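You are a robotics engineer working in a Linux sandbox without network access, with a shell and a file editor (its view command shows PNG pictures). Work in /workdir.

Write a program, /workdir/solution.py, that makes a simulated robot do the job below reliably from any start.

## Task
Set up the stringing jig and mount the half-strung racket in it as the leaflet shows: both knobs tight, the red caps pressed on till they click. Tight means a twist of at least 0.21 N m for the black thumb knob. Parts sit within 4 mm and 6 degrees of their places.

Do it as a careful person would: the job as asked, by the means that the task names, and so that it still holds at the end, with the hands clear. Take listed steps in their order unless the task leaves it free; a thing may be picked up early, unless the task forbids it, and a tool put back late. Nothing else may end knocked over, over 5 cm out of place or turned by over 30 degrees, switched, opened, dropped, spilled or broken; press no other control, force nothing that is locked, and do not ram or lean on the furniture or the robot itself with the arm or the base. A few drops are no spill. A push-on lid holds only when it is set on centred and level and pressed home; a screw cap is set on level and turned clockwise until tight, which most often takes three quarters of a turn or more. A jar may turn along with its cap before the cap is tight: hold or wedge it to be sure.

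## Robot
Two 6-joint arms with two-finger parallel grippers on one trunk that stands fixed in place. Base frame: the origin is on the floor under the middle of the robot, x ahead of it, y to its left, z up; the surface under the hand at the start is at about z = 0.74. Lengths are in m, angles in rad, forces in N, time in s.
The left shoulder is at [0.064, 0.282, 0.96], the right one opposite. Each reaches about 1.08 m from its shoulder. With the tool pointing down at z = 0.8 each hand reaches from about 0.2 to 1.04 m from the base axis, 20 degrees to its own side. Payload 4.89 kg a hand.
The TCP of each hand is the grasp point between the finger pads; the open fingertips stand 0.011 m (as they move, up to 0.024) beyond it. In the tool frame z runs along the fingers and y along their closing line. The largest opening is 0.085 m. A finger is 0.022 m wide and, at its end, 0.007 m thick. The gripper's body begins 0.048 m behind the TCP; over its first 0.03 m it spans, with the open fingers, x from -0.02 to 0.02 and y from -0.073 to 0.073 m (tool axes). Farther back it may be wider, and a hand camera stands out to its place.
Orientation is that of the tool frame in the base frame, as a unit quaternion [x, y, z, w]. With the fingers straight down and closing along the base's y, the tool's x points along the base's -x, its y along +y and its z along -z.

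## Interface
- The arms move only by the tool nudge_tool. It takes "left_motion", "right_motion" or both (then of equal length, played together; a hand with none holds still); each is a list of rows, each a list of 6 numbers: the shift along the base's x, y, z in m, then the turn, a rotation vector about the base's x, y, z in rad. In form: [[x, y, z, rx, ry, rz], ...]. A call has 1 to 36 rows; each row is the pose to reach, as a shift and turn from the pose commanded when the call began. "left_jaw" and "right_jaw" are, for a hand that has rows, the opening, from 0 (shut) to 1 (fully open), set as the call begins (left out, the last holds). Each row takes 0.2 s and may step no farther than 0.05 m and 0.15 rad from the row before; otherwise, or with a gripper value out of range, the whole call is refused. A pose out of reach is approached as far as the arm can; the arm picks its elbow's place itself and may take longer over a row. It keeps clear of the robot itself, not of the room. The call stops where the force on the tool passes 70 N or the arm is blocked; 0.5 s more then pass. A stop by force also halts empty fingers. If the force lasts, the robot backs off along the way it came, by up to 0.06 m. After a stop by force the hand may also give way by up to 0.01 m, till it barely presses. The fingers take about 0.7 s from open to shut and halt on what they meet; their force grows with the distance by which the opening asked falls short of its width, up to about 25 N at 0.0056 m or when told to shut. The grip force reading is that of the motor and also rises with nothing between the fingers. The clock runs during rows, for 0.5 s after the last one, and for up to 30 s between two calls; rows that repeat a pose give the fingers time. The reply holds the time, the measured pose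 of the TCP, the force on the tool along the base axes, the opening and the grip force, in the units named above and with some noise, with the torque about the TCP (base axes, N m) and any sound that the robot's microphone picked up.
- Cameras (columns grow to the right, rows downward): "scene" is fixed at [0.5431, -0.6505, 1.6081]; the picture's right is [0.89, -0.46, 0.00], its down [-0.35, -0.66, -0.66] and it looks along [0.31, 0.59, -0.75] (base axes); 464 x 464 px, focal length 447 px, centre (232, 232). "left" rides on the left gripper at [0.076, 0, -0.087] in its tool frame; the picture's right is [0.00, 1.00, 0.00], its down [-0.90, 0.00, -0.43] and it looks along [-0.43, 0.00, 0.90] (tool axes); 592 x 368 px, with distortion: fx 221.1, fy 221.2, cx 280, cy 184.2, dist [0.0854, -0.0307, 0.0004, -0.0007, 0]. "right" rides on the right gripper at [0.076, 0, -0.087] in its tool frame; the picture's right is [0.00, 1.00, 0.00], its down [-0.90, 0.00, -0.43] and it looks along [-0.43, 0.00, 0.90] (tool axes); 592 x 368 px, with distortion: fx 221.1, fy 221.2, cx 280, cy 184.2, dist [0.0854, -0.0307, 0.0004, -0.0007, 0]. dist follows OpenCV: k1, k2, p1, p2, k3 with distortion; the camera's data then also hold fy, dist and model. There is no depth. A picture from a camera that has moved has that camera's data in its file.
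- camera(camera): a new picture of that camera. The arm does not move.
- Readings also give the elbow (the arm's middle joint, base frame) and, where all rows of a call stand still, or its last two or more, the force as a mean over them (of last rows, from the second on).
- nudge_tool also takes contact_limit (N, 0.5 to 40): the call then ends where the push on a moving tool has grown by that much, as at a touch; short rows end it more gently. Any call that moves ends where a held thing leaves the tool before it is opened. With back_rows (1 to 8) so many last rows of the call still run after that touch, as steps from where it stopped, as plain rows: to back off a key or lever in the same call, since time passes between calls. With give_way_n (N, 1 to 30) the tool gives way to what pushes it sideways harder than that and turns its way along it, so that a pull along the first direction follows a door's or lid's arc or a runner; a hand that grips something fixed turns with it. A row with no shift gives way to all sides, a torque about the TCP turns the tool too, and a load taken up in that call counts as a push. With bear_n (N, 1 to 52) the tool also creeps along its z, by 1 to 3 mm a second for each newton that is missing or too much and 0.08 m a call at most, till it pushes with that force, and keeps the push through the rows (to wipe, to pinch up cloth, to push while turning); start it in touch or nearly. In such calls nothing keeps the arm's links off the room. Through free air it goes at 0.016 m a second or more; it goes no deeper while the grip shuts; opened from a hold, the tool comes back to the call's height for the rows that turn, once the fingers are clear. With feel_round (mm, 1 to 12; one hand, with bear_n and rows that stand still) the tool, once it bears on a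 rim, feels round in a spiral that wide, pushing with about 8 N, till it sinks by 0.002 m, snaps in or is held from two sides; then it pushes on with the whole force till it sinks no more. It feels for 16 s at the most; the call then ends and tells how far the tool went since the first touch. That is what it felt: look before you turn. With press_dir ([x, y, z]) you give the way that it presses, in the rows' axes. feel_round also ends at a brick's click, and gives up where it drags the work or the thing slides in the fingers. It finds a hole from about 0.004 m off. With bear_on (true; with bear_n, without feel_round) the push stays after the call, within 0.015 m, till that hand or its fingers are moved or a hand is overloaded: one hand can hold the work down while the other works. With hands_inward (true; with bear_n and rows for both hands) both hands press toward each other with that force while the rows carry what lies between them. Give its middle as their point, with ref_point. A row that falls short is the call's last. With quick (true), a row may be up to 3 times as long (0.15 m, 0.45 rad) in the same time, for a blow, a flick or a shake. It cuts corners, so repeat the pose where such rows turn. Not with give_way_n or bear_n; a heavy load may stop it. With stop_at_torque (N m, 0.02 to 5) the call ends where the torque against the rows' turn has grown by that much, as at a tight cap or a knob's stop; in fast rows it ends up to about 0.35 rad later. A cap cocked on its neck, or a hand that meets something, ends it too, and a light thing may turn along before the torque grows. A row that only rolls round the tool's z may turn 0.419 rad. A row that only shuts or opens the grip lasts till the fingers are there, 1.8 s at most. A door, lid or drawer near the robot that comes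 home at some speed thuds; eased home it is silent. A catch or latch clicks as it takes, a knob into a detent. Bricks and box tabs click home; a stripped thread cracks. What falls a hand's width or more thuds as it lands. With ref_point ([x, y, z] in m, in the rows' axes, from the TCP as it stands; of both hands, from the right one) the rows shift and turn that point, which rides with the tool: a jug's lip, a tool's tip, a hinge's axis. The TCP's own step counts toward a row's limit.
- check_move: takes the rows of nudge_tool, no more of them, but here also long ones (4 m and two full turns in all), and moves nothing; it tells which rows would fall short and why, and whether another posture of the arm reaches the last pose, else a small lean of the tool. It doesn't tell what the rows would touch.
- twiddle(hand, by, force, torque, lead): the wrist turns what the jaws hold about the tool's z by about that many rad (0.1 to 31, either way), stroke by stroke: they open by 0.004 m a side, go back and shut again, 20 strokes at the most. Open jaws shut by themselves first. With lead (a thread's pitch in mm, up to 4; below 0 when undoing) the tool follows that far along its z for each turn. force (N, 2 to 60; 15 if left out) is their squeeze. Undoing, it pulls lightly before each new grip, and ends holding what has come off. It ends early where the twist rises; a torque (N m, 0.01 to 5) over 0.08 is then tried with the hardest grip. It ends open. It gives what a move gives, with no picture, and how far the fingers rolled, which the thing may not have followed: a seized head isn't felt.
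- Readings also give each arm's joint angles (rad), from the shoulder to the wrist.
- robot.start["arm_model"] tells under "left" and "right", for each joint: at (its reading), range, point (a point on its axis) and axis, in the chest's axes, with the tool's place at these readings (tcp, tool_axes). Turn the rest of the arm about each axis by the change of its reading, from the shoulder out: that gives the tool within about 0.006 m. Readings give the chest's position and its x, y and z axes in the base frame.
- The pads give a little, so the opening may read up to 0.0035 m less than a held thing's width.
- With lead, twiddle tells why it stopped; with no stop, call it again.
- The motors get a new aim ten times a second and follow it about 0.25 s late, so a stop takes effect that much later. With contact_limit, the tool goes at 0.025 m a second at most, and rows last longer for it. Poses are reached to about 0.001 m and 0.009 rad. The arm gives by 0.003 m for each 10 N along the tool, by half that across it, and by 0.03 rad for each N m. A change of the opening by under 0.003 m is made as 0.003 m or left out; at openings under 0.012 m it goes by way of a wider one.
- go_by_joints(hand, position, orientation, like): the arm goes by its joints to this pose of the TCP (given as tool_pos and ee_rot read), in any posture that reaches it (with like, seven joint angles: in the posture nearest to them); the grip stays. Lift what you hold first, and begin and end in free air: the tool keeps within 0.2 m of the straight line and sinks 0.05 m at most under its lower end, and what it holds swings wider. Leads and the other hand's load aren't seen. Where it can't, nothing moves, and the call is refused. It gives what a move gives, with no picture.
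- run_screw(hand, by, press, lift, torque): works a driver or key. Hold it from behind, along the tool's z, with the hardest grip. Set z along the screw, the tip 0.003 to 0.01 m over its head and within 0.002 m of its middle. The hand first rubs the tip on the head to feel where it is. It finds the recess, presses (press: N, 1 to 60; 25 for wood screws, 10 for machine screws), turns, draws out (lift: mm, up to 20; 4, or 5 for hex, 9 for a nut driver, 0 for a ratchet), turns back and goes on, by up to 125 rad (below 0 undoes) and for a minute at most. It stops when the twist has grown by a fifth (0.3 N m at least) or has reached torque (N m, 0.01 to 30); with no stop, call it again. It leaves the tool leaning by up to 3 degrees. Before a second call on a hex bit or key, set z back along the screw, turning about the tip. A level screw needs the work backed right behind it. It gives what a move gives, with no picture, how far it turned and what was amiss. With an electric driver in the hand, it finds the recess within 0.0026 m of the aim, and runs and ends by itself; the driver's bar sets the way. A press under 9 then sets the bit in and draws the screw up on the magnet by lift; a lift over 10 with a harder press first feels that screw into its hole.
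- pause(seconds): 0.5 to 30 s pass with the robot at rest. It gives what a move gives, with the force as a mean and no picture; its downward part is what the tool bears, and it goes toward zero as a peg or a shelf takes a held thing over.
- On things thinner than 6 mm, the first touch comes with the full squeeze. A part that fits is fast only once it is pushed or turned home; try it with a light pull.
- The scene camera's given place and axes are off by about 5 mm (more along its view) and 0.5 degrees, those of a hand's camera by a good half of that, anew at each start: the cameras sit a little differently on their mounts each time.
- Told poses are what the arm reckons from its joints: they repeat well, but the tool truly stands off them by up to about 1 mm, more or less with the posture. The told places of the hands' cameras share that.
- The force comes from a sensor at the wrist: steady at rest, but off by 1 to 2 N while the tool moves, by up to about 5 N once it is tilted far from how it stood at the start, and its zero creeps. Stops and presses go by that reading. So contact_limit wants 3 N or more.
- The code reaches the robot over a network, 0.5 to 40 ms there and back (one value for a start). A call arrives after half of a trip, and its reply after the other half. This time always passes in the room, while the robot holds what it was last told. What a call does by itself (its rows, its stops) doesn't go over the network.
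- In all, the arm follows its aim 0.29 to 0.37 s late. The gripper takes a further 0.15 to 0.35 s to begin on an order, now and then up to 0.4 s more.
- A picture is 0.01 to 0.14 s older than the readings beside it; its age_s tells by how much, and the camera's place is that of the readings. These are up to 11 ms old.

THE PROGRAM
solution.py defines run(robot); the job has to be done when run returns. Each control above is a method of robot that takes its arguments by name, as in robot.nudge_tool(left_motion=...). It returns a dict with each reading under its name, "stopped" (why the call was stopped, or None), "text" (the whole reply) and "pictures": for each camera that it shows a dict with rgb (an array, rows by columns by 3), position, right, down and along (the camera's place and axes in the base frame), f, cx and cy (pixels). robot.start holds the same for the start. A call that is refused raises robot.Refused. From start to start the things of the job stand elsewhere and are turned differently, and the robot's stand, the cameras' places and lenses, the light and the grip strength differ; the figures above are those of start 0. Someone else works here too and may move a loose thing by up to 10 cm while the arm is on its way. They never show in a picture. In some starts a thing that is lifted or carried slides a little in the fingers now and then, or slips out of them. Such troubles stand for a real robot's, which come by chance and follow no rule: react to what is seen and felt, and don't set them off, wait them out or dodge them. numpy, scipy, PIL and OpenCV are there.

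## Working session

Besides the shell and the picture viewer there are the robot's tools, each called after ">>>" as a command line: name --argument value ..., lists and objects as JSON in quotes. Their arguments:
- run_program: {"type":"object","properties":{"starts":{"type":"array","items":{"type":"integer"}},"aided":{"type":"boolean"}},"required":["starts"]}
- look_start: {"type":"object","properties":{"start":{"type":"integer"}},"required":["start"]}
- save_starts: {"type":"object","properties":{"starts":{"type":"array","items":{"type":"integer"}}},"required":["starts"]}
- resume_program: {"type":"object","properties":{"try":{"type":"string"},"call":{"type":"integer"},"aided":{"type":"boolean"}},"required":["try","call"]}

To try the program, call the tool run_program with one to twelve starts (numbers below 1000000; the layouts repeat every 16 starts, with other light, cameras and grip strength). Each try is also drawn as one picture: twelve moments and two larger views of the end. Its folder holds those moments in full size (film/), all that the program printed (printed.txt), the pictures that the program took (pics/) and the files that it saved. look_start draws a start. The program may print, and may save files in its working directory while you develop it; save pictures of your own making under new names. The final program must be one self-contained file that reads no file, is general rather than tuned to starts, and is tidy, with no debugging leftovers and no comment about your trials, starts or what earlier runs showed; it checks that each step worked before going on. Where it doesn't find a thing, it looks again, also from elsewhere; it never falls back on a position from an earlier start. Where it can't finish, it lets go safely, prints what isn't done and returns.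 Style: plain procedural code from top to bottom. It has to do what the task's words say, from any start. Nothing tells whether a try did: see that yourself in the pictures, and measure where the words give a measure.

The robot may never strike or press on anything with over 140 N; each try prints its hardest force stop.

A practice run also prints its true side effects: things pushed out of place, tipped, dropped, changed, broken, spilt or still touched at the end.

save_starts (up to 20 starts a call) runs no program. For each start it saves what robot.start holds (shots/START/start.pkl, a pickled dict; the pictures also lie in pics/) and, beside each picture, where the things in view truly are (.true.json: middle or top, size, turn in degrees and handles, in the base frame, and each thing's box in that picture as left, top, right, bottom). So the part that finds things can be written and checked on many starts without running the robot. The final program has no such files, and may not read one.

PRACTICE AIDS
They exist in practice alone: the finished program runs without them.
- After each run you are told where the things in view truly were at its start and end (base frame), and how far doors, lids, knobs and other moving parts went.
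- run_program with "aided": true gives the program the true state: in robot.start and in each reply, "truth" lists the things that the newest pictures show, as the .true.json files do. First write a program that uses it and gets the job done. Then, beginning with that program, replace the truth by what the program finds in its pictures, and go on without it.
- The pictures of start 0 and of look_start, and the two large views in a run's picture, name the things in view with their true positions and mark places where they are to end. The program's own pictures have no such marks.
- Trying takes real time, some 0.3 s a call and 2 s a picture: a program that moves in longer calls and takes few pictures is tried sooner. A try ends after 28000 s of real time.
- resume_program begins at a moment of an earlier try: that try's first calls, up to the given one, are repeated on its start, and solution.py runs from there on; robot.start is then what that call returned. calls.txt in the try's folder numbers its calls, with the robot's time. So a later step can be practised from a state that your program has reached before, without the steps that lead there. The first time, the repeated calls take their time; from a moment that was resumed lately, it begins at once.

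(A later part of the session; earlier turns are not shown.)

```bash
cd /workdir && wc -l src/*.py && cat src/a_model.py
```

```text
  228 src/a_model.py
  311 src/b_vision.py
  261 src/c_find.py
  283 src/d_plan.py
  163 src/e_move.py
  384 src/f_job.py
   72 src/vis0.py
  123 src/z_dev.py
 1825 total
"""Set up the stringing jig and mount the racket in it, in the order of the leaflet.

Every thing is a dict with a kind, a position (the middle of its foot) and a rotation. Things are
found by fitting the edges of their shapes to the pictures of the hand cameras. Each grip is
planned against these shapes, and each step is checked by touch and by a new picture.
"""
import functools
import itertools

import cv2
import numpy as np
from scipy import ndimage
from scipy.spatial.transform import Rotation

# ---------------------------------------------------------------- shapes

TABLE = 0.74
BOARD = 0.008
PLATE = 0.016
WIDEST = 0.085
UP = np.array([0.0, 0.0, 1.0])
LEVEL = np.eye(3)


def turn(vector):
    return Rotation.from_rotvec(vector).as_matrix()


def yaw(degrees):
    return turn([0, 0, np.radians(degrees)])


def pitch(degrees):
    return turn([0, np.radians(degrees), 0])


def unit(vector):
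    return vector / np.linalg.norm(vector, axis=-1, keepdims=True)


def angle_between(a, b):
    return np.degrees(np.arccos(np.clip(unit(a) @ unit(b), -1, 1)))


def cylinder(colour, radius, z0, z1, x=0.0, y=0.0):
    return True, colour, (x - radius, y - radius, z0), (x + radius, y + radius, z1)


def block(colour, xs, ys, zs):
    return False, colour, (min(xs), min(ys), min(zs)), (max(xs), max(ys), max(zs))


def hole(radius, z, x=0.0, y=0.0):
    return cylinder("hole", radius, z - 0.0003, z + 0.0003, x, y)


def spaced(a, b, gap):
    """Points about gap apart between a and b, and the vectors from one to the next."""
    a, b = np.array(a, float), np.array(b, float)
    count = max(1, round(np.linalg.norm(b - a) / gap))
    return a + np.outer((np.arange(count) + 0.5) / count, b - a), np.tile((b - a) / count, (count, 1))


def ring(middle, radius, gap):
    count = max(8, round(2 * np.pi * radius / gap))
    angles = np.arange(count) * 2 * np.pi / count
    spokes = radius * np.column_stack([np.cos(angles), np.sin(angles), 0 * angles])
    return middle + spokes, np.cross(UP, spokes) * 2 * np.pi / count


def make_shape(solids, gap=0.0025):
    """Upright cylinders and blocks, with their edges and with the corners of each."""
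    lines, corners = [], []
    for is_round, colour, low, high in solids:
        if is_round:
            ends = [np.array([(low[0] + high[0]) / 2, (low[1] + high[1]) / 2, z]) for z in (low[2], high[2])]
            rims = [ring(end, (high[0] - low[0]) / 2, gap) for end in ends]
            lines += rims
            corners.append(np.vstack([rim[0] for rim in rims]))
        else:
            points = np.array([(x, y, z) for x, _, _ in (low, high) for _, y, _ in (low, high)
                               for _, _, z in (low, high)])
            lines += [spaced(points[i], points[i + k], gap) for i in range(8) for k in (1, 2, 4) if not i & k]
            corners.append(points)
    low, high = (np.array([solid[k] for solid in solids]) for k in (2, 3))
    return dict(round=np.array([solid[0] for solid in solids]), colours=np.array([solid[1] for solid in solids]),
                low=low, high=high, corners=corners, gap=gap, middle=(low.min(0) + high.max(0)) / 2,
                radius=np.linalg.norm(high.max(0) - low.min(0)) / 2,
                points=np.vstack([line[0] for line in lines]), steps=np.vstack([line[1] for line in lines]))


RODS = [(0.0, -0.111), (0.0, 0.111)]
SIDE_PINS = [(0.0921, 0.075), (0.0921, -0.0713), (-0.0921, 0.075), (-0.0921, -0.0713)]
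BRACKETS = [(-0.022, 0.035), (0.022, -0.035)]
REST_PIN = (0.0, -0.285)
SPOOL_PIN = (-0.062, 0.172)
AWL_HOLDER = (0.062, 0.172)


def jig_solids():
    solids = [block("any", (-0.1115, 0.1115), (-0.149, 0.2085), (0, PLATE)),
              block("any", (-0.0177, 0.0177), (-0.3024, -0.149), (0, PLATE)),
              block("any", (-0.107, -0.0886), (-0.05, 0.05), (PLATE - 0.001, PLATE + 0.0001)),
              cylinder("any", 0.0036, PLATE, 0.048, *SPOOL_PIN),
              cylinder("any", 0.0078, PLATE, 0.066, *AWL_HOLDER), hole(0.0025, 0.066, *AWL_HOLDER)]
    solids += [cylinder("any", 0.0027, PLATE, 0.105, *rod) for rod in RODS]
    solids += [cylinder("any", 0.0036, PLATE, 0.036, *pin) for pin in SIDE_PINS + [REST_PIN]]
    for x, y in BRACKETS:
        for end in (-1, 1):
            solids.append(block("any", (x - 0.0165, x + 0.0165), (y + end * 0.0225, y + end * 0.0255), (PLATE, 0.022)))
            solids += [block("any", (x + side * 0.0135, x + side * 0.0165), (y + end * 0.0082, y + end * 0.0225),
                             (PLATE, 0.022)) for side in (-1, 1)]
    return solids


def racket_shape():
    """The racket has its z along the shaft, from the middle of the head, and its x across the strings."""
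    angles = np.linspace(0, 2 * np.pi, 160, endpoint=False)
    power = np.where(np.sin(angles) > 0, 2.4, 2.2)
    spokes = (abs(np.cos(angles)) ** power + abs(np.sin(angles)) ** power) ** (-1 / power)
    frame = spokes[:, None] * np.column_stack([0 * angles, 0.097 * np.cos(angles), 0.1255 * np.sin(angles)])
    shape = make_shape([cylinder("orange", 0.014, -0.5415, -0.36), cylinder("any", 0.0036, -0.33, -0.13)], 0.004)
    whole = make_shape([cylinder("orange", 0.014, -0.5415, -0.36), cylinder("any", 0.0036, -0.36, -0.13)]
                       + [block("any", *zip(point - 0.003, point + 0.003)) for point in frame[::2]])
    return dict(whole, points=shape["points"], steps=shape["steps"], frame=frame, gap=0.004)


SHAPES = {
    "jig": make_shape(jig_solids(), 0.004),
    "racket": racket_shape(),
    "end post": make_shape([cylinder("metal", 0.0198, 0, 0.008), cylinder("metal", 0.0128, 0.008, 0.045),
                            cylinder("metal", 0.0198, 0.045, 0.055), cylinder("metal", 0.0053, 0.055, 0.065),
                            hole(0.0033, 0), hole(0.0033, 0.065)]),
    "side post": make_shape([cylinder("blue", 0.0137, 0, 0.055), cylinder("metal", 0.0049, 0.055, 0.0742),
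                             cylinder("metal", 0.0024, 0.0742, 0.079), hole(0.0045, 0)]),
    "shaft rest": make_shape([cylinder("green", 0.0118, 0, 0.05), cylinder("black", 0.0148, 0.05, 0.056),
                              hole(0.0045, 0)]),
    "clamp": make_shape([block("brass", (-0.0128, 0.0128), (-0.0218, 0.0218), (0, 0.012)),
                         cylinder("brass", 0.0048, 0.012, 0.03),
                         block("brass", (-0.0068, 0.0068), (-0.0148, 0.0148), (0.03, 0.054)),
                         block("any", (-0.002, 0.002), (-0.0138, 0.0138), (0.054, 0.058))]),
    "disc": make_shape([cylinder("white", 0.0208, 0, 0.009), cylinder("white", 0.0098, 0.009, 0.0115),
                        hole(0.003, 0), hole(0.003, 0.0115)]),
    "knob": make_shape([cylinder("brass", 0.0087, 0.001, 0.0075), cylinder("black", 0.0153, 0.0075, 0.024),
                        hole(0.003, 0.001)]),
    "cap": make_shape([cylinder("red", 0.0148, 0, 0.018), hole(0.005, 0)]),
    "awl": make_shape([cylinder("any", 0.0011, 0, 0.046), cylinder("yellow", 0.0042, 0.046, 0.0515),
                       cylinder("yellow", 0.0072, 0.0515, 0.093), cylinder("yellow", 0.0047, 0.093, 0.098)]),
    "awl stand": make_shape([cylinder("any", 0.0108, 0, 0.0495)]),
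    "leaflet": make_shape([block("any", (0, 0.001), (-0.21, 0.21), (0, 0.297))], 0.006),
    "spool": make_shape([cylinder("purple", 0.0238, 0, 0.026), hole(0.0045, 0), hole(0.0045, 0.026)]),
}

# For each kind of loose part: how many there are, the colour to look for, and the score of a fit beyond doubt.
PARTS = {"cap": (4, "red", 0.58), "spool": (1, "purple", 0.52), "side post": (4, "blue", 0.42),
         "shaft rest": (1, "green", 0.48), "clamp": (2, "brass", 0.42), "awl": (1, "yellow", 0.42),
         "disc": (2, "white", 0.45), "knob": (2, "black", 0.5), "end post": (2, "metal", 0.48)}


def make_thing(kind, pos, rot=LEVEL, shape=None):
    return dict(kind=kind, shape=shape or SHAPES[kind], pos=np.array(pos, float), rot=rot)


def to_base(thing, points):
    return points @ thing["rot"].T + thing["pos"]


def to_own(thing, points):
    return (points - thing["pos"]) @ thing["rot"]


def middle_of(thing):
    return to_base(thing, thing["shape"]["middle"])


def lowest(thing):
    return to_base(thing, np.vstack(thing["shape"]["corners"]))[:, 2].min()


def highest(thing):
    return to_base(thing, np.vstack(thing["shape"]["corners"]))[:, 2].max()


def lean(thing):
    return angle_between(thing["rot"][:, 2], UP)


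def first_hits(shape, eye, rays, shrink=0.0):
    """For rays from the eye: where each first meets the shape (in ray lengths), and which solid that is."""
    low, high = (shape["low"] + shrink - eye).T[..., None], (shape["high"] - shrink - eye).T[..., None]
    rays = np.where(abs(rays) < 1e-9, 1e-9, rays).T.copy()[:, None]
    a, b = low / rays, high / rays
    enter, leave = np.minimum(a, b).max(0), np.maximum(a, b).min(0)
    (x, y, _), (radius, _, _) = (low + high)[:, shape["round"]] / 2, (high - low)[:, shape["round"]] / 2
    square = rays[0] ** 2 + rays[1] ** 2
    along = (rays[0] * x + rays[1] * y) / square
    half = np.sqrt(np.maximum(along ** 2 - (x * x + y * y - radius ** 2) / square, 0))
    enter[shape["round"]] = np.maximum(enter[shape["round"]], along - half)
    leave[shape["round"]] = np.minimum(leave[shape["round"]], along + half)
    enter[(leave <= enter) | (enter <= 0)] = np.inf
    return enter.min(0), enter.argmin(0)


def distances(shape, points):
    """Distance of each point from the shape, below zero inside it."""
    over = abs(points[:, None] - (shape["low"] + shape["high"]) / 2)
    over[:, shape["round"], 0] = np.hypot(over[:, shape["round"], 0], over[:, shape["round"], 1])
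    over[:, shape["round"], 1] = -1
    over -= (shape["high"] - shape["low"]) / 2
    return (np.linalg.norm(np.maximum(over, 0), axis=2) + np.minimum(over.max(2), 0)).min(1)


def fingertip(width):
    """How far the fingertips stand beyond the TCP at this opening."""
    return np.sqrt(0.0575 ** 2 - (width / 2 - 0.0057) ** 2) - 0.0328


def finger_solids(width):
    tip, inner = fingertip(width), width / 2
    links = [(0.011, inner, inner + 0.0075, tip - 0.0375, tip),
             (0.011, inner + 0.007, inner + 0.0145, tip - 0.045, tip - 0.016),
             (0.0195, inner + 0.002, inner + 0.033, tip - 0.062, tip - 0.036),
             (0.02, 0, min(0.073, inner + 0.052), -0.095, -0.048)]
    return [block("any", (-x, x), (side * y0, side * y1), (z0, z1)) for x, y0, y1, z0, z1 in links for side in (-1, 1)]


HAND_BODY = [cylinder("any", 0.043, -0.3, -0.07), block("any", (0.04, 0.1), (-0.02, 0.02), (-0.125, -0.075)),
             block("any", (-0.065, -0.03), (-0.025, 0.025), (-0.14, -0.075))]
```

```bash
cd /workdir && cat src/f_job.py
```

```text
# ---------------------------------------------------------------- keeping track of the table

# Points to look at, from the middle of the jig, each with the turn of the camera.
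JIG_VIEWS = {"right": [(0, -0.1, -70), (-0.03, -0.03, 0), (0, -0.08, 80)],
             "left": [(-0.05, 0.11, 70), (-0.03, 0.05, 0), (-0.01, 0.11, -80)]}
NEAR_VIEWS = {"right": [(0.06, -0.27, 0), (0.05, -0.46, 0), (-0.09, -0.46, 0), (-0.21, -0.42, 0), (-0.21, -0.24, 0),
                        (-0.08, -0.25, 0)],
              "left": [(0, 0.3, 0), (-0.18, 0.12, 0), (-0.18, 0.33, 0)]}
FAR_VIEWS = [(0, 0.5, 0), (0.17, 0.5, 0), (0.17, 0.3, 0)]
ROUND_VIEWS = [(-0.06, -0.06, -40), (0.05, -0.06, 40), (0.05, 0.06, -40), (-0.06, 0.06, 40)]
SHOWN = 0.36


def survey():
    """Find the jig, the room's limits and all the parts."""
    jig = find_jig([snap(hand) for hand in HANDS])
    for hand in HANDS:
        jig = jig or find_jig(look(hand, SHOULDER[hand] * [0, 0.3, 0] + [0.8, 0, TABLE], 0, 0.3))
    if jig is None:
        return False
    shots = []
    for hand in JIG_VIEWS:
        views = look_round(hand, jig["pos"], JIG_VIEWS[hand])
        if not views:
            return False
        jig = calibrate(find_jig(views) or jig, views)
        THINGS[:] = [jig, find_leaflet(shots + views, jig)]
        shots += views + look_round(hand, jig["pos"], NEAR_VIEWS[hand])
    find_table_ends(shots, jig)
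    shots += look_round("left", jig["pos"], FAR_VIEWS)
    find_table_ends(shots, jig)
    THINGS.extend(find_slabs("board", "wood", BOARD, shots) + find_slabs("cloth", "blue", 0.06, shots))
    take_stock(shots)
    if missing():
        hunt()
    return True


def missing():
    counts = {kind: count - len(of_kind(kind)) for kind, (count, *_) in dict(PARTS, racket=[1]).items()}
    return {kind: count for kind, count in counts.items() if count > 0}


def take_stock(shots):
    """Add what is missing and can be found in these pictures."""
    wanted = missing()
    if wanted.pop("racket", 0):
        THINGS.extend(filter(None, [find_racket(shots, hiding(THINGS))]))
    THINGS.extend(find_parts(wanted, shots, THINGS))
    if not of_kind("awl stand"):
        THINGS.extend([stand_of(awl) for awl in of_kind("awl") if lean(awl) < 12])


def hunt(point=None):
    """Look for what is missing: round this point first, then all over the table."""
    if point is not None:
        take_stock(look_round(nearer_hand(point), point, ROUND_VIEWS))
    if missing():
        centre, jitter = of_kind("jig")[0]["pos"], np.random.uniform(-0.03, 0.03, 3)
        take_stock([shot for hand in HANDS for shot in look_round(
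            hand, centre + jitter, JIG_VIEWS[hand] + NEAR_VIEWS[hand] + FAR_VIEWS * (hand == "left"))])


def refit(thing, shots):
    """The thing as these pictures show it, near where it was."""
    known = all_but(thing)
    if thing["kind"] == "racket":
        return fit(thing, shots, hiding(known), RACKET_PLAY, thing["rot"])
    seen = settle(thing, shots, known)
    if thing.get("square"):
        same = scored(fit(thing, shots, hiding_for(thing, known), FLAT_PLAY), shots, known)
        return same if same["score"] > 0.9 * seen["score"] else seen
    return seen


def sighting(thing, shots, known):
    """1 if the pictures show the thing at its pose, -1 if they show that place without it, 0 if they cannot tell."""
    score, views = edge_likeness(thing, shots, hiding_for(thing, known))
    return int(views > 0.35) if score > SHOWN else -int(views > 0.6)


def has_gone(thing, shot):
    known = all_but(thing)
    return sighting(thing, [shot], known) < 0 and sighting(refit(thing, [shot]), [shot], known) < 0


def track(thing, shots):
    """Bring the thing's pose up to date. If it or a part near it has gone, look for that and give False."""
    seen, middle = refit(thing, shots), middle_of(thing)
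    verdict = sighting(seen, shots[-1:], all_but(thing))
    if verdict > 0:
        thing.update(seen)
    near = [other for other in all_but(thing) if other["kind"] in PARTS and "seat" not in other
            and np.linalg.norm(middle_of(other) - middle) < 0.17]
    gone = [thing] if verdict < 0 else [other for other in near if has_gone(other, shots[-1])]
    if gone:
        forget(*gone)
        hunt(middle_of(gone[0]))
    return not gone


# ---------------------------------------------------------------- taking a part

def pick(plan):
    """Look at the part afresh and grip it. False if things are not as planned."""
    hand, thing, grip, way = plan["hand"], plan["thing"], plan["grip"], plan["start"]
    width = grips_for(thing["kind"])["width"][grip]
    pos, rot = tool_for(thing, grip, way)
    spin = np.degrees(np.arctan2(-rot[1, 0], -rot[0, 0]))
    shots = [] if thing.get("square") else look(hand, middle_of(thing), spin - 80 * np.sign(spin), 0.15)
    thing["failed"] = thing.get("failed", []) + [rot]
    if not travel(hand, pos, rot, **jaw(hand, width + 2 * GAP)):
        return False
    maps = height_maps(all_but(thing))
    planned = way_cost(thing, hand, grip, way, maps)
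    for _ in range(2):
        shots.append(snap(hand))
        if not track(thing, shots) or way_cost(thing, hand, grip, way, maps) > max(2 * planned, 1):
            thing["failed"].pop()
            return False
        pos, rot = tool_for(thing, grip, way)
        above = pos + way_out(rot) * max(0.03, highest(thing) + 0.036 - pos[2])
        if not follow(hand, [(np.r_[above[:2], max(above[2], height(hand))], rot), (above, rot)], 0.03, 1):
            return False
    follow(hand, [(pos, rot)], 0.005, contact_limit=5)
    if np.linalg.norm(tool(hand)[0] - pos) > 0.0025:
        return False
    stand_still(hand, 4, **jaw(hand, 0))
    if not -0.0045 < opening(hand) - width < 0.002:
        stand_still(hand, 4, **jaw(hand, max(opening(hand), width) + 2 * GAP))
        return False
    forget(thing)
    note_held(hand, dict(thing, width=width, pads=UP * grips_for(thing["kind"])["height"][grip]))
    HELD[hand]["pos"][1] -= to_base(HELD[hand], HELD[hand]["pads"])[1]
    return True


def holds(hand):
    return opening(hand) > 0.6 * HELD[hand]["width"]


def check_load(hand, shot):
    """See how far the part has slid down or swung round between the fingers. Gives it as it is now."""
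    pos, rot = tool(hand)
    thing = carried(hand, pos, rot)
    axes = np.column_stack([unit(np.cross(rot[:, 1], UP)), rot[:, 1], way_out(rot)])
    pads, best = to_base(thing, thing["pads"]), dict(thing, score=0)
    for slide, swing in itertools.product((0, 0.005, 0.01), (0,) if thing["kind"] == "racket" else range(-48, 49, 8)):
        turned = turn(np.radians(swing) * rot[:, 1])
        guess = dict(thing, rot=turned @ thing["rot"], pos=pads + turned @ (thing["pos"] - pads) - slide * axes[:, 2])
        play = (0.001, 0.0003, 0.004, 0.5, 4, 0.5) if swing else (0.0003, 0.0003, 0.004, 0.5, 1, 0.5)
        seen = fit(guess, [shot], [], play, axes, (7, 5, 3, 2, 1.5), pads)
        seen["score"] = edge_likeness(seen, [shot], [])[0] * (0.75 if swing else 0.9 if slide else 1)
        best = max(best, seen, key=score_of)
    note_held(hand, best)
    return best


def let_go(hand):
    stand_still(hand, 4, **jaw(hand, max(opening(hand) + GAP, HELD[hand]["width"] + 2 * GAP)))
    HELD[hand] = None
    rise(hand)


# ---------------------------------------------------------------- setting a part in its place

# The leaflet's steps: each part's kind and where its foot belongs on the jig.
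STEPS = ([("end post", *rod, PLATE) for rod in RODS[::-1]] + [("side post", *pin, PLATE) for pin in SIDE_PINS]
         + [("shaft rest", *REST_PIN, PLATE)] + [("clamp", *bracket, PLATE) for bracket in BRACKETS]
         + [("racket", 0, 0, 0.076)] + [("disc", *rod, 0.081) for rod in RODS] + [("knob", *rod, 0.0925) for rod in RODS]
         + [("cap", *pin, 0.081) for pin in SIDE_PINS] + [("awl", *AWL_HOLDER, 0.02), ("spool", *SPOOL_PIN, PLATE)])
# How far each kind goes down from its first touch with its pin, rod or bracket, and how much of that is not free.
DEPTHS = {"end post": 0.089, "side post": 0.02, "shaft rest": 0.02, "clamp": 0.006, "racket": 0.029, "disc": 0.024,
          "knob": 0.0115, "cap": 0.014, "awl": 0.046, "spool": 0.032}
TIGHT = {"knob": 0.005, "cap": 0.003}
KNOB_TORQUE = 0.3


def seat_of(step):
    jig = of_kind("jig")[0]
    rot = jig["rot"] @ (yaw(90) @ pitch(90) if step[0] == "racket" else LEVEL)
    return dict(make_thing(step[0], to_base(jig, np.array(step[1:])), rot), seat=step, screwed=step[0] == "knob")


def check_jig(shot, load, play):
    jig = of_kind("jig")[0]
    jig.update(fit(jig, [shot], hiding(all_but(jig)) + [load], (play, play, 0, 0, 0, 150 * play)))
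    for thing in THINGS:
        if "seat" in thing:
            thing.update(seat_of(thing["seat"]))


def tool_at(hand, goal, rot):
    """The pose of the tool, turned nearly like rot, that puts the held thing on the goal."""
    held = HELD[hand]
    rot = Rotation.align_vectors(goal["rot"][:, 2], rot @ held["rot"][:, 2])[0].as_matrix() @ rot
    if goal["kind"] in ("clamp", "racket"):
        x, y, _ = rot @ held["rot"][:, 0] @ goal["rot"]
        rot = turn(-np.arctan(y / x) * goal["rot"][:, 2]) @ rot
    return goal["pos"] - rot @ held["pos"], rot


def hover(hand, goal, rot):
    """Bring the part just over its goal, aiming by two pictures. Gives the tool's place with the part at the goal."""
    depth = DEPTHS[goal["kind"]] if "seat" in goal else 0
    if not travel(hand, *tool_at(hand, goal, rot)):
        return None
    for play in (0.002, 0.0007):
        shot = snap(hand)
        load = check_load(hand, shot)
        if "seat" in goal:
            check_jig(shot, load, play)
            goal.update(seat_of(goal["seat"]))
        pos, rot = tool_at(hand, goal, rot)
        level = max(height(hand), pos[2] + depth + 0.008)
        if not follow(hand, [(np.r_[pos[:2], level], rot), (pos + UP * (depth + 0.008), rot)], 0.02) or not holds(hand):
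            return None
    return pos


def hop_in(hand, rim):
    """Tap round about with the tip of the awl till it passes the rim. Rubbing would swing it in the fingers."""
    (x, y, _), rot = tool(hand)
    across = unit(rot[:2, 1])
    taps = sorted(((0.0016 * (i + j % 2 / 2), 0.0014 * j) for i in range(-3, 4) for j in range(-2, 3)),
                  key=lambda tap: np.hypot(tap[0], 1.7 * tap[1]))
    for forward, sideways in taps[1:22]:
        spot = [x, y] + forward * across[::-1] * [1, -1] + sideways * across
        top = height(hand) + 0.004
        follow(hand, [(np.r_[tool(hand)[0][:2], top], rot), (np.r_[spot, top], rot)], 0.002, 1)
        if lower(hand, rim - 0.006, 3, 0.0015) or not holds(hand):
            return


def sink(hand, kind, level):
    """Lower the part as far as it goes freely, feeling for the way in where it bears. Tells whether it is down."""
    rim, level = level + DEPTHS[kind], level + TIGHT.get(kind, 0)
    slack = min(0.005, (rim - level) / 2)
    free = lower(hand, rim - 0.005, 3 if kind == "awl" else 4, 0.0015)
    for attempt in range(3):
        if free:
            lower(hand, level - 0.004, 6, 0.003)
        before = height(hand)
        if before < level + slack or attempt == 2 or not holds(hand):
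            break
        if kind == "awl":
            hop_in(hand, rim)
        else:
            stand_still(hand, 3, bear_n=9, feel_round=3, press_dir=[0, 0, -1])
        free = height(hand) > level + slack / 2
        if height(hand) > before - 0.001:
            break
    return holds(hand) and height(hand) < level + slack


def press_home(hand, clicks):
    """Press the held cap down, harder each time, till one more click has been heard than this many."""
    for force in (14, 19, 25, 32):
        if ROBOT["clicks"] == clicks and holds(hand):
            stand_still(hand, 5, bear_n=force, press_dir=[0, 0, -1])
    return ROBOT["clicks"] > clicks


def tighten(hand):
    """Screw the held knob down till it stands the torque."""
    for _ in range(4):
        if call("twiddle", hand=hand, by=20, force=20, torque=KNOB_TORQUE, lead=1.0):
            return True
    return False


def insert(hand, goal, rot):
    """Put the held part in its seat, aiming anew if it does not go in."""
    kind, clicks = goal["kind"], ROBOT["clicks"]
    for _ in range(3):
        pos = hover(hand, goal, rot) if holds(hand) else None
        if pos is not None and sink(hand, kind, pos[2]):
            if kind == "knob":
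                goal["loose"] = not tighten(hand)
            if kind != "cap" or press_home(hand, clicks):
                return True
    return False


def set_down(hand, goal, rot):
    for _ in range(2):
        pos = hover(hand, goal, rot) if holds(hand) else None
        if pos is not None:
            lower(hand, pos[2] - 0.006, 3, 0.002)
            return holds(hand)
    return False


def is_seated(thing, shots):
    known = all_but(thing)
    return any(sighting(fit(thing, [shot], hiding(known), (0.001, 0.001, 0.001, 1, 1, 1)), [shot], known) > 0
               for shot in shots)


def confirm(thing, shots):
    """See that a part is in its seat. If it shows up elsewhere instead, it counts as loose again."""
    middle, thing["unseen"] = middle_of(thing), False
    if is_seated(thing, shots):
        return
    shots = look_round(nearer_hand(middle), middle, ROUND_VIEWS)
    if is_seated(thing, shots):
        return
    forget(thing)
    before = list(THINGS)
    take_stock(shots)
    hunt()
    found = [other for other in all_but(*before) if other["kind"] == thing["kind"]]
    if not found or np.linalg.norm(middle_of(found[0]) - middle) < 0.004:
        THINGS[:] = all_but(*found) + [dict(thing, unseen=not found)]


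def place(plan):
    """Take the held part to its goal and let go. If it will not go in, it is put back; if it falls, it is looked for."""
    hand, goal, origin = plan["hand"], plan["goal"], plan["thing"]
    rot, origin_rot = tool_for(goal, plan["grip"], plan["end"])[1], tool(hand)[1]
    if not (insert if "seat" in goal else set_down)(hand, goal, rot):
        goal = origin if set_down(hand, origin, origin_rot) else None
    if goal is None and holds(hand):
        lower(hand, TABLE, 4)
    point = tool(hand)[0]
    let_go(hand)
    if goal is None:
        hunt(point)
        return
    THINGS.append(goal)
    if "seat" in goal:
        confirm(goal, [snap(hand)])
    else:
        goal["square"] = goal.get("square", True)
        track(goal, [snap(hand)])


# ---------------------------------------------------------------- the job

def is_done(step):
    return any(thing.get("seat") == step and not thing.get("loose") for thing in THINGS)


def do_step(step):
    for _ in range(14):
        if any(thing.get("seat") == step for thing in THINGS):
            break
        loose = [thing for thing in of_kind(step[0]) if "seat" not in thing]
        plan = plan_step(loose, seat_of(step), THINGS) if loose else None
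        if plan is None or plan["cost"] == np.inf:
            forget(*loose)
            hunt(middle_of(loose[0]) if loose else None)
            ROBOT["searches"] += 1
            if ROBOT["searches"] > 4:
                break
        elif pick(plan):
            place(plan)
    return is_done(step)


def check_all():
    centre = of_kind("jig")[0]["pos"]
    shots = look_round("left", centre, JIG_VIEWS["left"][1:])
    for thing in list(THINGS):
        if thing["kind"] in ("cap", "knob", "awl", "spool"):
            confirm(thing, shots)


def run(robot):
    ROBOT.update(controls=robot, reply=robot.start, clicks=0, searches=0)
    HELD.update(left=None, right=None)
    THINGS.clear()
    if survey() and all(do_step(step) for step in STEPS):
        check_all()
        all(do_step(step) for step in STEPS)
    for hand in HANDS:
        go_home(hand)
    undone = [step[0] for step in STEPS if not is_done(step)]
    unseen = [thing["kind"] for thing in THINGS if thing.get("unseen")]
    print("Not done: " + ", ".join(undone) if undone else "Done: every part is in its place.")
    if unseen:
        print("Felt to be in place, but not confirmed by sight: " + ", ".join(unseen))
```

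```bash
cd /workdir && cat src/b_vision.py
```

```text
# ---------------------------------------------------------------- pictures

# Hue range (degrees, of log red/green against log blue/green) and range of saturation.
HUES = {"blue": (88, 150, 0.2, 9), "purple": (45, 85, 0.3, 9), "red": (-28, 15, 0.5, 9),
        "green": (-168, -98, 0.15, 9), "brass": (-92, -63, 0.45, 9), "yellow": (-88, -66, 0.9, 9),
        "orange": (-66, -35, 0.9, 9), "wood": (-65, -35, 0.2, 0.85)}
GREYS = ("metal", "white", "black")

# How each hand camera really sits on its mount: a shift and a turn, in the camera's axes.
MOUNT = {"left": np.zeros(6), "right": np.zeros(6)}
# The tint that each hand camera gives to the bare table.
CAST = {"left": np.zeros(2), "right": np.zeros(2)}


def ramp(values, start, end):
    return np.clip((values - start) / (end - start), 0, 1)


def make_shot(hand, picture, tool_pos, tool_rot, width):
    """A picture without lens distortion, and the mask of what the fingers leave free."""
    lens = np.array([[picture["f"], 0, picture["cx"]], [0, picture.get("fy", picture["f"]), picture["cy"]], [0, 0, 1]])
    size = picture["rgb"].shape[1::-1]
    maps = cv2.initUndistortRectifyMap(lens, np.array(picture.get("dist", [0] * 5), float), None, lens, size,
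                                       cv2.CV_32FC1)
    image = cv2.remap(picture["rgb"].astype(np.float32), *maps, cv2.INTER_CUBIC, borderMode=cv2.BORDER_REPLICATE)
    axes = Rotation.from_matrix(np.column_stack([picture[key] for key in ("right", "down", "along")])).as_matrix()
    shot = dict(hand=hand, lens=lens, pos=np.array(picture["position"]), axes=axes,
                image=cv2.GaussianBlur(np.maximum(image, 0), (0, 0), 0.5))
    free = (maps[0] > 2) & (maps[0] < size[0] - 3) & (maps[1] > 2) & (maps[1] < size[1] - 3)
    fingers = make_thing("fingers", tool_pos, tool_rot, make_shape(finger_solids(width), 1))
    free &= ~ndimage.binary_dilation(covered(shot, [fingers]), iterations=3)
    free[[0, -1]] = free[:, [0, -1]] = False
    shot["free"] = free
    return shot


def viewpoint(shot):
    mount = MOUNT[shot["hand"]]
    return shot["pos"] + shot["axes"] @ mount[:3], shot["axes"] @ turn(mount[3:])


def to_rays(shot, points):
    eye, axes = viewpoint(shot)
    return (points - eye) @ axes @ shot["lens"].T


def project(shot, points):
    rays = to_rays(shot, points)
    return np.clip(rays[..., :2] / np.maximum(rays[..., 2:], 0.001), -5000, 5000)


def sample(image, pixels):
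    flat = pixels.astype(np.float32).reshape(len(pixels), -1, 2)
    values = cv2.remap(image.astype(np.float32, copy=False), flat[..., 0], flat[..., 1], cv2.INTER_LINEAR)
    return values.reshape(pixels.shape[:-1] + image.shape[2:])


def pixel_index(shot, pixels):
    rows, columns = shot["free"].shape
    return (np.clip(pixels[..., 1] + 0.5, 0, rows - 1).astype(np.int32) * columns
            + np.clip(pixels[..., 0] + 0.5, 0, columns - 1).astype(np.int32))


def in_view(shot, points):
    return shot["free"].ravel()[pixel_index(shot, project(shot, points))]


def shows(shot, point):
    return in_view(shot, point) and np.linalg.norm(shot["pos"] - point) < 0.42


def covered(shot, things):
    """Mask of the pixels that these things take up."""
    mask = np.zeros(shot["image"].shape[:2], np.uint8)
    for thing in things:
        for corners in thing["shape"]["corners"]:
            pixels = project(shot, to_base(thing, corners))
            cv2.fillConvexPoly(mask, cv2.convexHull(np.round(pixels).astype(np.int32)), 1)
    return mask > 0


def tint_map(shot):
    logs = np.log(cv2.GaussianBlur(shot["image"], (0, 0), 0.6) + 6)
    return logs[..., [0, 2]] - logs[..., [1]] - CAST[shot["hand"]], logs.mean(2)


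def colour_map(shot, name):
    """How well each pixel suits the named colour, from 0 to 1."""
    if "colours" not in shot:
        tint, light = tint_map(shot)
        hue, strength = np.degrees(np.arctan2(tint[..., 1], tint[..., 0])), np.linalg.norm(tint, axis=2)
        maps = {key: ramp(hue, first - 3, first + 3) * ramp(hue, last + 3, last - 3)
                * ramp(strength, 0.7 * least, 1.2 * least) * (strength < most)
                for key, (first, last, least, most) in HUES.items()}
        maps["hole"] = ramp(cv2.medianBlur(light, 3) - cv2.dilate(light, np.ones((13, 13))), -0.1, -0.4)
        around = ndimage.median_filter(np.where(shot["free"], light, np.median(light[shot["free"]]))[::8, ::8], 13)
        light -= cv2.resize(around, light.shape[::-1])
        maps["black"] = ramp(strength, 0.4, 0.25) * ramp(light, -0.1, -0.3)
        maps["white"] = ramp(strength, 0.3, 0.2) * ramp(light, -0.05, 0.12)
        maps["metal"] = ramp(strength, 0.65, 0.45) * (1 - maps["blue"]) * (1 - maps["green"])
        shot["colours"] = {key: (255 * value).astype(np.uint8) for key, value in maps.items()}
    return shot["colours"][name] / np.float32(255)


def edge_maps(shot):
    """How strong an edge each pixel is, from 0 to 1, for eight directions of its normal."""
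    if "edges" not in shot:
        image = cv2.GaussianBlur(shot["image"], (0, 0), 0.6)
        down, right = np.gradient(image, axis=(0, 1))
        slopes = np.array([np.linalg.norm(right * np.cos(a) + down * np.sin(a), axis=2)
                           for a in np.arange(8) * np.pi / 8], np.float32)
        slopes = (slopes - np.roll(slopes, 4, axis=0)) / (image.mean(2) + 40)
        shot["edges"] = (255 * np.sqrt(ramp(slopes, 0.012, 0.1))).astype(np.uint8)
    return shot["edges"] / np.float32(255)


def outline(thing, eye):
    """Points on the edges of a thing that can be seen from the eye, and the steps along these edges."""
    shape, eye = thing["shape"], to_own(thing, eye)
    lines = [(shape["points"], shape["steps"])]
    for low, high in zip(shape["low"][shape["round"]], shape["high"][shape["round"]]):
        (x, y, _), radius = (low + high) / 2, (high[0] - low[0]) / 2
        away = np.hypot(eye[0] - x, eye[1] - y)
        if away > radius and high[2] - low[2] > 0.002:
            for angle in np.arctan2(eye[1] - y, eye[0] - x) + np.arccos(radius / away) * np.array([-1, 1]):
                flank = (x + radius * np.cos(angle), y + radius * np.sin(angle))
                lines.append(spaced((*flank, low[2]), (*flank, high[2]), shape["gap"]))
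    points, steps = np.vstack([line[0] for line in lines]), np.vstack([line[1] for line in lines])
    seen = first_hits(shape, eye, points - eye, 0.0002)[0] > 1
    points, steps = points[seen], steps[seen]
    if "frame" in shape:
        along = (np.roll(shape["frame"], -1, 0) - np.roll(shape["frame"], 1, 0)) / 2
        side = unit(np.cross(along, shape["frame"] - eye)) * [0.005, 0.003, 0.003]
        points = np.vstack([points, shape["frame"] + side, shape["frame"] - side])
        steps = np.vstack([steps, along, along])
    return to_base(thing, points), steps @ thing["rot"].T


def patches(thing, eye):
    """Points all over the thing as the eye sees it and round about it, with the colour of each ("" off it)."""
    shape, eye = thing["shape"], to_own(thing, eye)
    across = np.linalg.svd([shape["middle"] - eye])[2][1:]
    ticks = np.linspace(-1, 1, 25) * (shape["radius"] + 0.004)
    rays = shape["middle"] - eye + np.stack(np.meshgrid(ticks, ticks), -1).reshape(-1, 2) @ across
    depth, solid = first_hits(shape, eye, rays)
    on = np.isfinite(depth)
    beside = ndimage.binary_dilation(on.reshape(25, 25), iterations=2).ravel()
    points = eye + rays * np.where(on, depth - 0.005, 1)[:, None]
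    return to_base(thing, points[beside]), np.where(on, shape["colours"][solid], "")[beside]


def unhidden(shot, points, others):
    """Which points are in the picture with neither the fingers nor other things before them."""
    eye = viewpoint(shot)[0]
    seen = in_view(shot, points)
    rays = unit(points - eye)
    for other in others:
        close = seen & (np.linalg.norm(np.cross(rays, middle_of(other) - eye), axis=1) < other["shape"]["radius"])
        if close.any():
            seen[close] = first_hits(other["shape"], to_own(other, eye), (points[close] - eye) @ other["rot"],
                                     0.0002)[0] > 0.99
    return seen


def match_edges(thing, shot, others, reach):
    """Pair the thing's edges with the picture's. Gives the points, how each moves its edge (pixels per
    metre), how far the picture's edge lies off (pixels), how clear that is, and the length it stands for."""
    eye, axes = viewpoint(shot)
    points, steps = outline(thing, eye)
    seen = unhidden(shot, points, others)
    points, steps = points[seen], steps[seen]
    if not len(points):
        return points, points, np.zeros(0), np.zeros(0), np.zeros(0)
    pixels = project(shot, points)
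    along = project(shot, points + steps / 2) - project(shot, points - steps / 2) + 1e-9
    length, along = np.linalg.norm(along, axis=1), unit(along)
    normal = along[:, ::-1] * [-1, 1]
    ticks = np.arange(-reach - 1, reach + 1.01, 0.5)
    strips = sample(shot["image"], pixels[:, None, None] + ticks[:, None, None] * normal[:, None, None]
                    + np.array([[-1], [0], [1]]) * along[:, None, None])
    profile = strips.mean(2)
    slope = np.linalg.norm(profile[:, 2:] - profile[:, :-2], axis=2)
    skew = np.linalg.norm(strips[:, 1:-1, 2] - strips[:, 1:-1, 0], axis=2) / 2
    clear = np.maximum((slope - skew) / (profile[:, 1:-1].mean(2) + 40), 0)[:, 1:-1]
    clear *= (slope[:, 1:-1] >= slope[:, :-2]) & (slope[:, 1:-1] > slope[:, 2:])
    rows, best = np.arange(len(points)), np.argmax(np.sqrt(clear) * np.exp(-0.8 * (ticks[2:-2] / reach) ** 2), 1)
    before, peak, after = (slope[rows, best + k] for k in range(3))
    offset = ticks[best + 2] + np.clip(0.25 * (before - after) / np.minimum(before - 2 * peak + after, -1e-6), -1, 1)
    pull = np.column_stack([normal, -(normal * pixels).sum(1)]) @ shot["lens"] @ axes.T / to_rays(shot, points)[:, 2:]
    return points, pull, offset, ramp(clear[rows, best], 0.01, 0.07), np.minimum(length, 4) / 4


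def robust_step(jacobian, offset, weight, stiffness, drift, scale):
    """One least-squares step that gives little heed to edges far off; a spring holds the unknowns back."""
    step = np.zeros(len(drift))
    for _ in range(6):
        heed = weight / (1 + ((offset - jacobian @ step) / scale) ** 2) ** 2
        step = np.linalg.solve(jacobian.T @ (jacobian * heed[:, None]) + stiffness,
                               jacobian.T @ (heed * offset) - stiffness @ drift)
    return step


def fit(thing, shots, others, play, axes=LEVEL, reaches=(4, 3, 2, 1.5, 1.5), pivot=None):
    """The thing, moved onto its edges in the pictures. play is how far it may be off: three shifts (m)
    and three turns about the pivot (degrees), along the axes."""
    thing = dict(thing)
    pivot = thing["shape"]["middle"] if pivot is None else to_own(thing, pivot)
    frame = np.kron(np.eye(2), axes)
    stiffness = frame @ np.diag(np.maximum(np.r_[play[:3], np.radians(play[3:])], 1e-6) ** -2) @ frame.T
    drift = np.zeros(6)
    for reach in reaches:
        centre = to_base(thing, pivot)
        matches = [match_edges(thing, shot, others, reach) for shot in shots]
        points, pull, offset, clear, length = (np.concatenate(column) for column in zip(*matches))
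        jacobian = np.hstack([pull, np.cross(points - centre, pull)])
        step = robust_step(jacobian, offset, clear ** 2 * length, stiffness, drift, reach / 3)
        drift += step
        thing["rot"] = turn(step[3:]) @ thing["rot"]
        thing["pos"] = centre + step[:3] - thing["rot"] @ pivot
    return thing


def edge_likeness(thing, shots, others):
    """How well the pictures bear out the thing's edges (0 to 1), and how many whole views that rests on."""
    hits, total, views = 0.0, 1e-6, 0.0
    for shot in shots:
        _, _, offset, clear, length = match_edges(thing, shot, others, 2)
        hits += (clear * length * np.exp(-(offset / 1.1) ** 2)).sum()
        total += length.sum()
        views += len(offset) / max(1, len(outline(thing, viewpoint(shot)[0])[0]))
    return hits / total, views


def likeness(thing, shots, others):
    """From 0 to 1, how well the pictures bear out the thing at its pose: its edges and a loose part's colours."""
    score, views = edge_likeness(thing, shots, others)
    if thing["kind"] not in PARTS:
        return score
    on, off = [], []
    for shot in shots:
        points, colours = patches(thing, viewpoint(shot)[0])
        seen = unhidden(shot, points, others)
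        index, colours = pixel_index(shot, project(shot, points[seen])), colours[seen]
        for name in set(colours) - {"any", "hole"}:
            (on if name else off).extend(colour_map(shot, name or PARTS[thing["kind"]][1]).ravel()[index[colours == name]])
    spill = 0 if thing["kind"] == "end post" else np.mean(off or [0])
    heed = 0.7 if PARTS[thing["kind"]][1] in GREYS else 0.45
    return score * np.mean(on or [0]) ** heed * (1 - 0.5 * spill) * min(1, 0.4 + 0.4 * views)


def scan(guesses, shifts, shots, known, blur):
    """Try each guess at each shift. Gives them at their best shifts, the best first. Known things are left out."""
    kind = guesses[0]["kind"]
    scores, views = np.zeros((len(guesses), len(shifts))), np.ones((len(guesses), 1))
    for shot in shots:
        eye = viewpoint(shot)[0]
        free = shot["free"] & ~ndimage.binary_erosion(covered(shot, known))
        edges = [(cv2.dilate(layer, np.ones((blur, blur))) - 0.3) * free for layer in edge_maps(shot)]
        tints = {name: (colour_map(shot, name) - 0.5) * free
                 for name in set(guesses[0]["shape"]["colours"]) - {"any"} if kind in PARTS}
        moves = to_rays(shot, eye + shifts).T.astype(np.float32, order="C")[:, None]

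        def total(layer, rays, weights):
            if not len(rays):
                return 0
            x, y, z = rays.T.astype(np.float32)[..., None] + moves
            z = np.maximum(z, 0.001)
            return weights.astype(np.float32) @ cv2.remap(layer, x / z, y / z, cv2.INTER_NEAREST)

        for guess, score, count in zip(guesses, scores, views):
            if kind in PARTS and not shows(shot, middle_of(guess)):
                continue
            count += 1
            points, steps = outline(guess, eye)
            along, rays = project(shot, points + steps) - project(shot, points), to_rays(shot, points)
            normal = np.round(np.arctan2(along[:, 0], -along[:, 1]) * 8 / np.pi) % 8
            length = np.clip(np.linalg.norm(along, axis=1), 0.01, 4)
            for k in range(8):
                score += total(edges[k], rays[normal == k], length[normal == k] / length.sum())
            if tints:
                points, colours = patches(guess, eye)
                rays, off = to_rays(shot, points), colours == ""
                weights = np.where(off, -0.3 / off.sum(), 0.6 / (~off).sum())
                for name, layer in tints.items():
                    chosen = (colours == name) | off & (name == PARTS[kind][1] != "metal")
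                    score += total(layer, rays[chosen], weights[chosen])
    order = np.argsort(-(scores / views).max(1))
    return [dict(guesses[k], pos=guesses[k]["pos"] + shifts[scores[k].argmax()]) for k in order]


def shift_grid(reach_x, reach_y, step, heights=(0.0,)):
    xs, ys = (np.arange(-round(reach / step), round(reach / step) + 1) * step for reach in (reach_x, reach_y))
    return np.stack(np.meshgrid(xs, ys, heights), -1).reshape(-1, 3)


GRID = np.stack(np.meshgrid(np.arange(0.54, 1.16, 0.004), np.arange(-0.7, 0.84, 0.004), indexing="ij"), -1)


def top_view(shots, layers, height, known=()):
    """The mean of one layer per picture, laid out on GRID at this height, and how many pictures see each cell."""
    points = np.dstack([GRID, np.full(GRID.shape[:2], height)])
    total, count = np.zeros(GRID.shape[:2]), np.zeros(GRID.shape[:2])
    for shot, layer in zip(shots, layers):
        pixels, eye = project(shot, points), viewpoint(shot)[0]
        steep = ramp(-unit(points - eye)[..., 2], 0.45, 0.7)
        seen = sample(shot["free"] & ~covered(shot, known), pixels) * steep
        total += sample(layer, pixels) * seen
        count += seen
    return total / np.maximum(count, 0.5), count
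```

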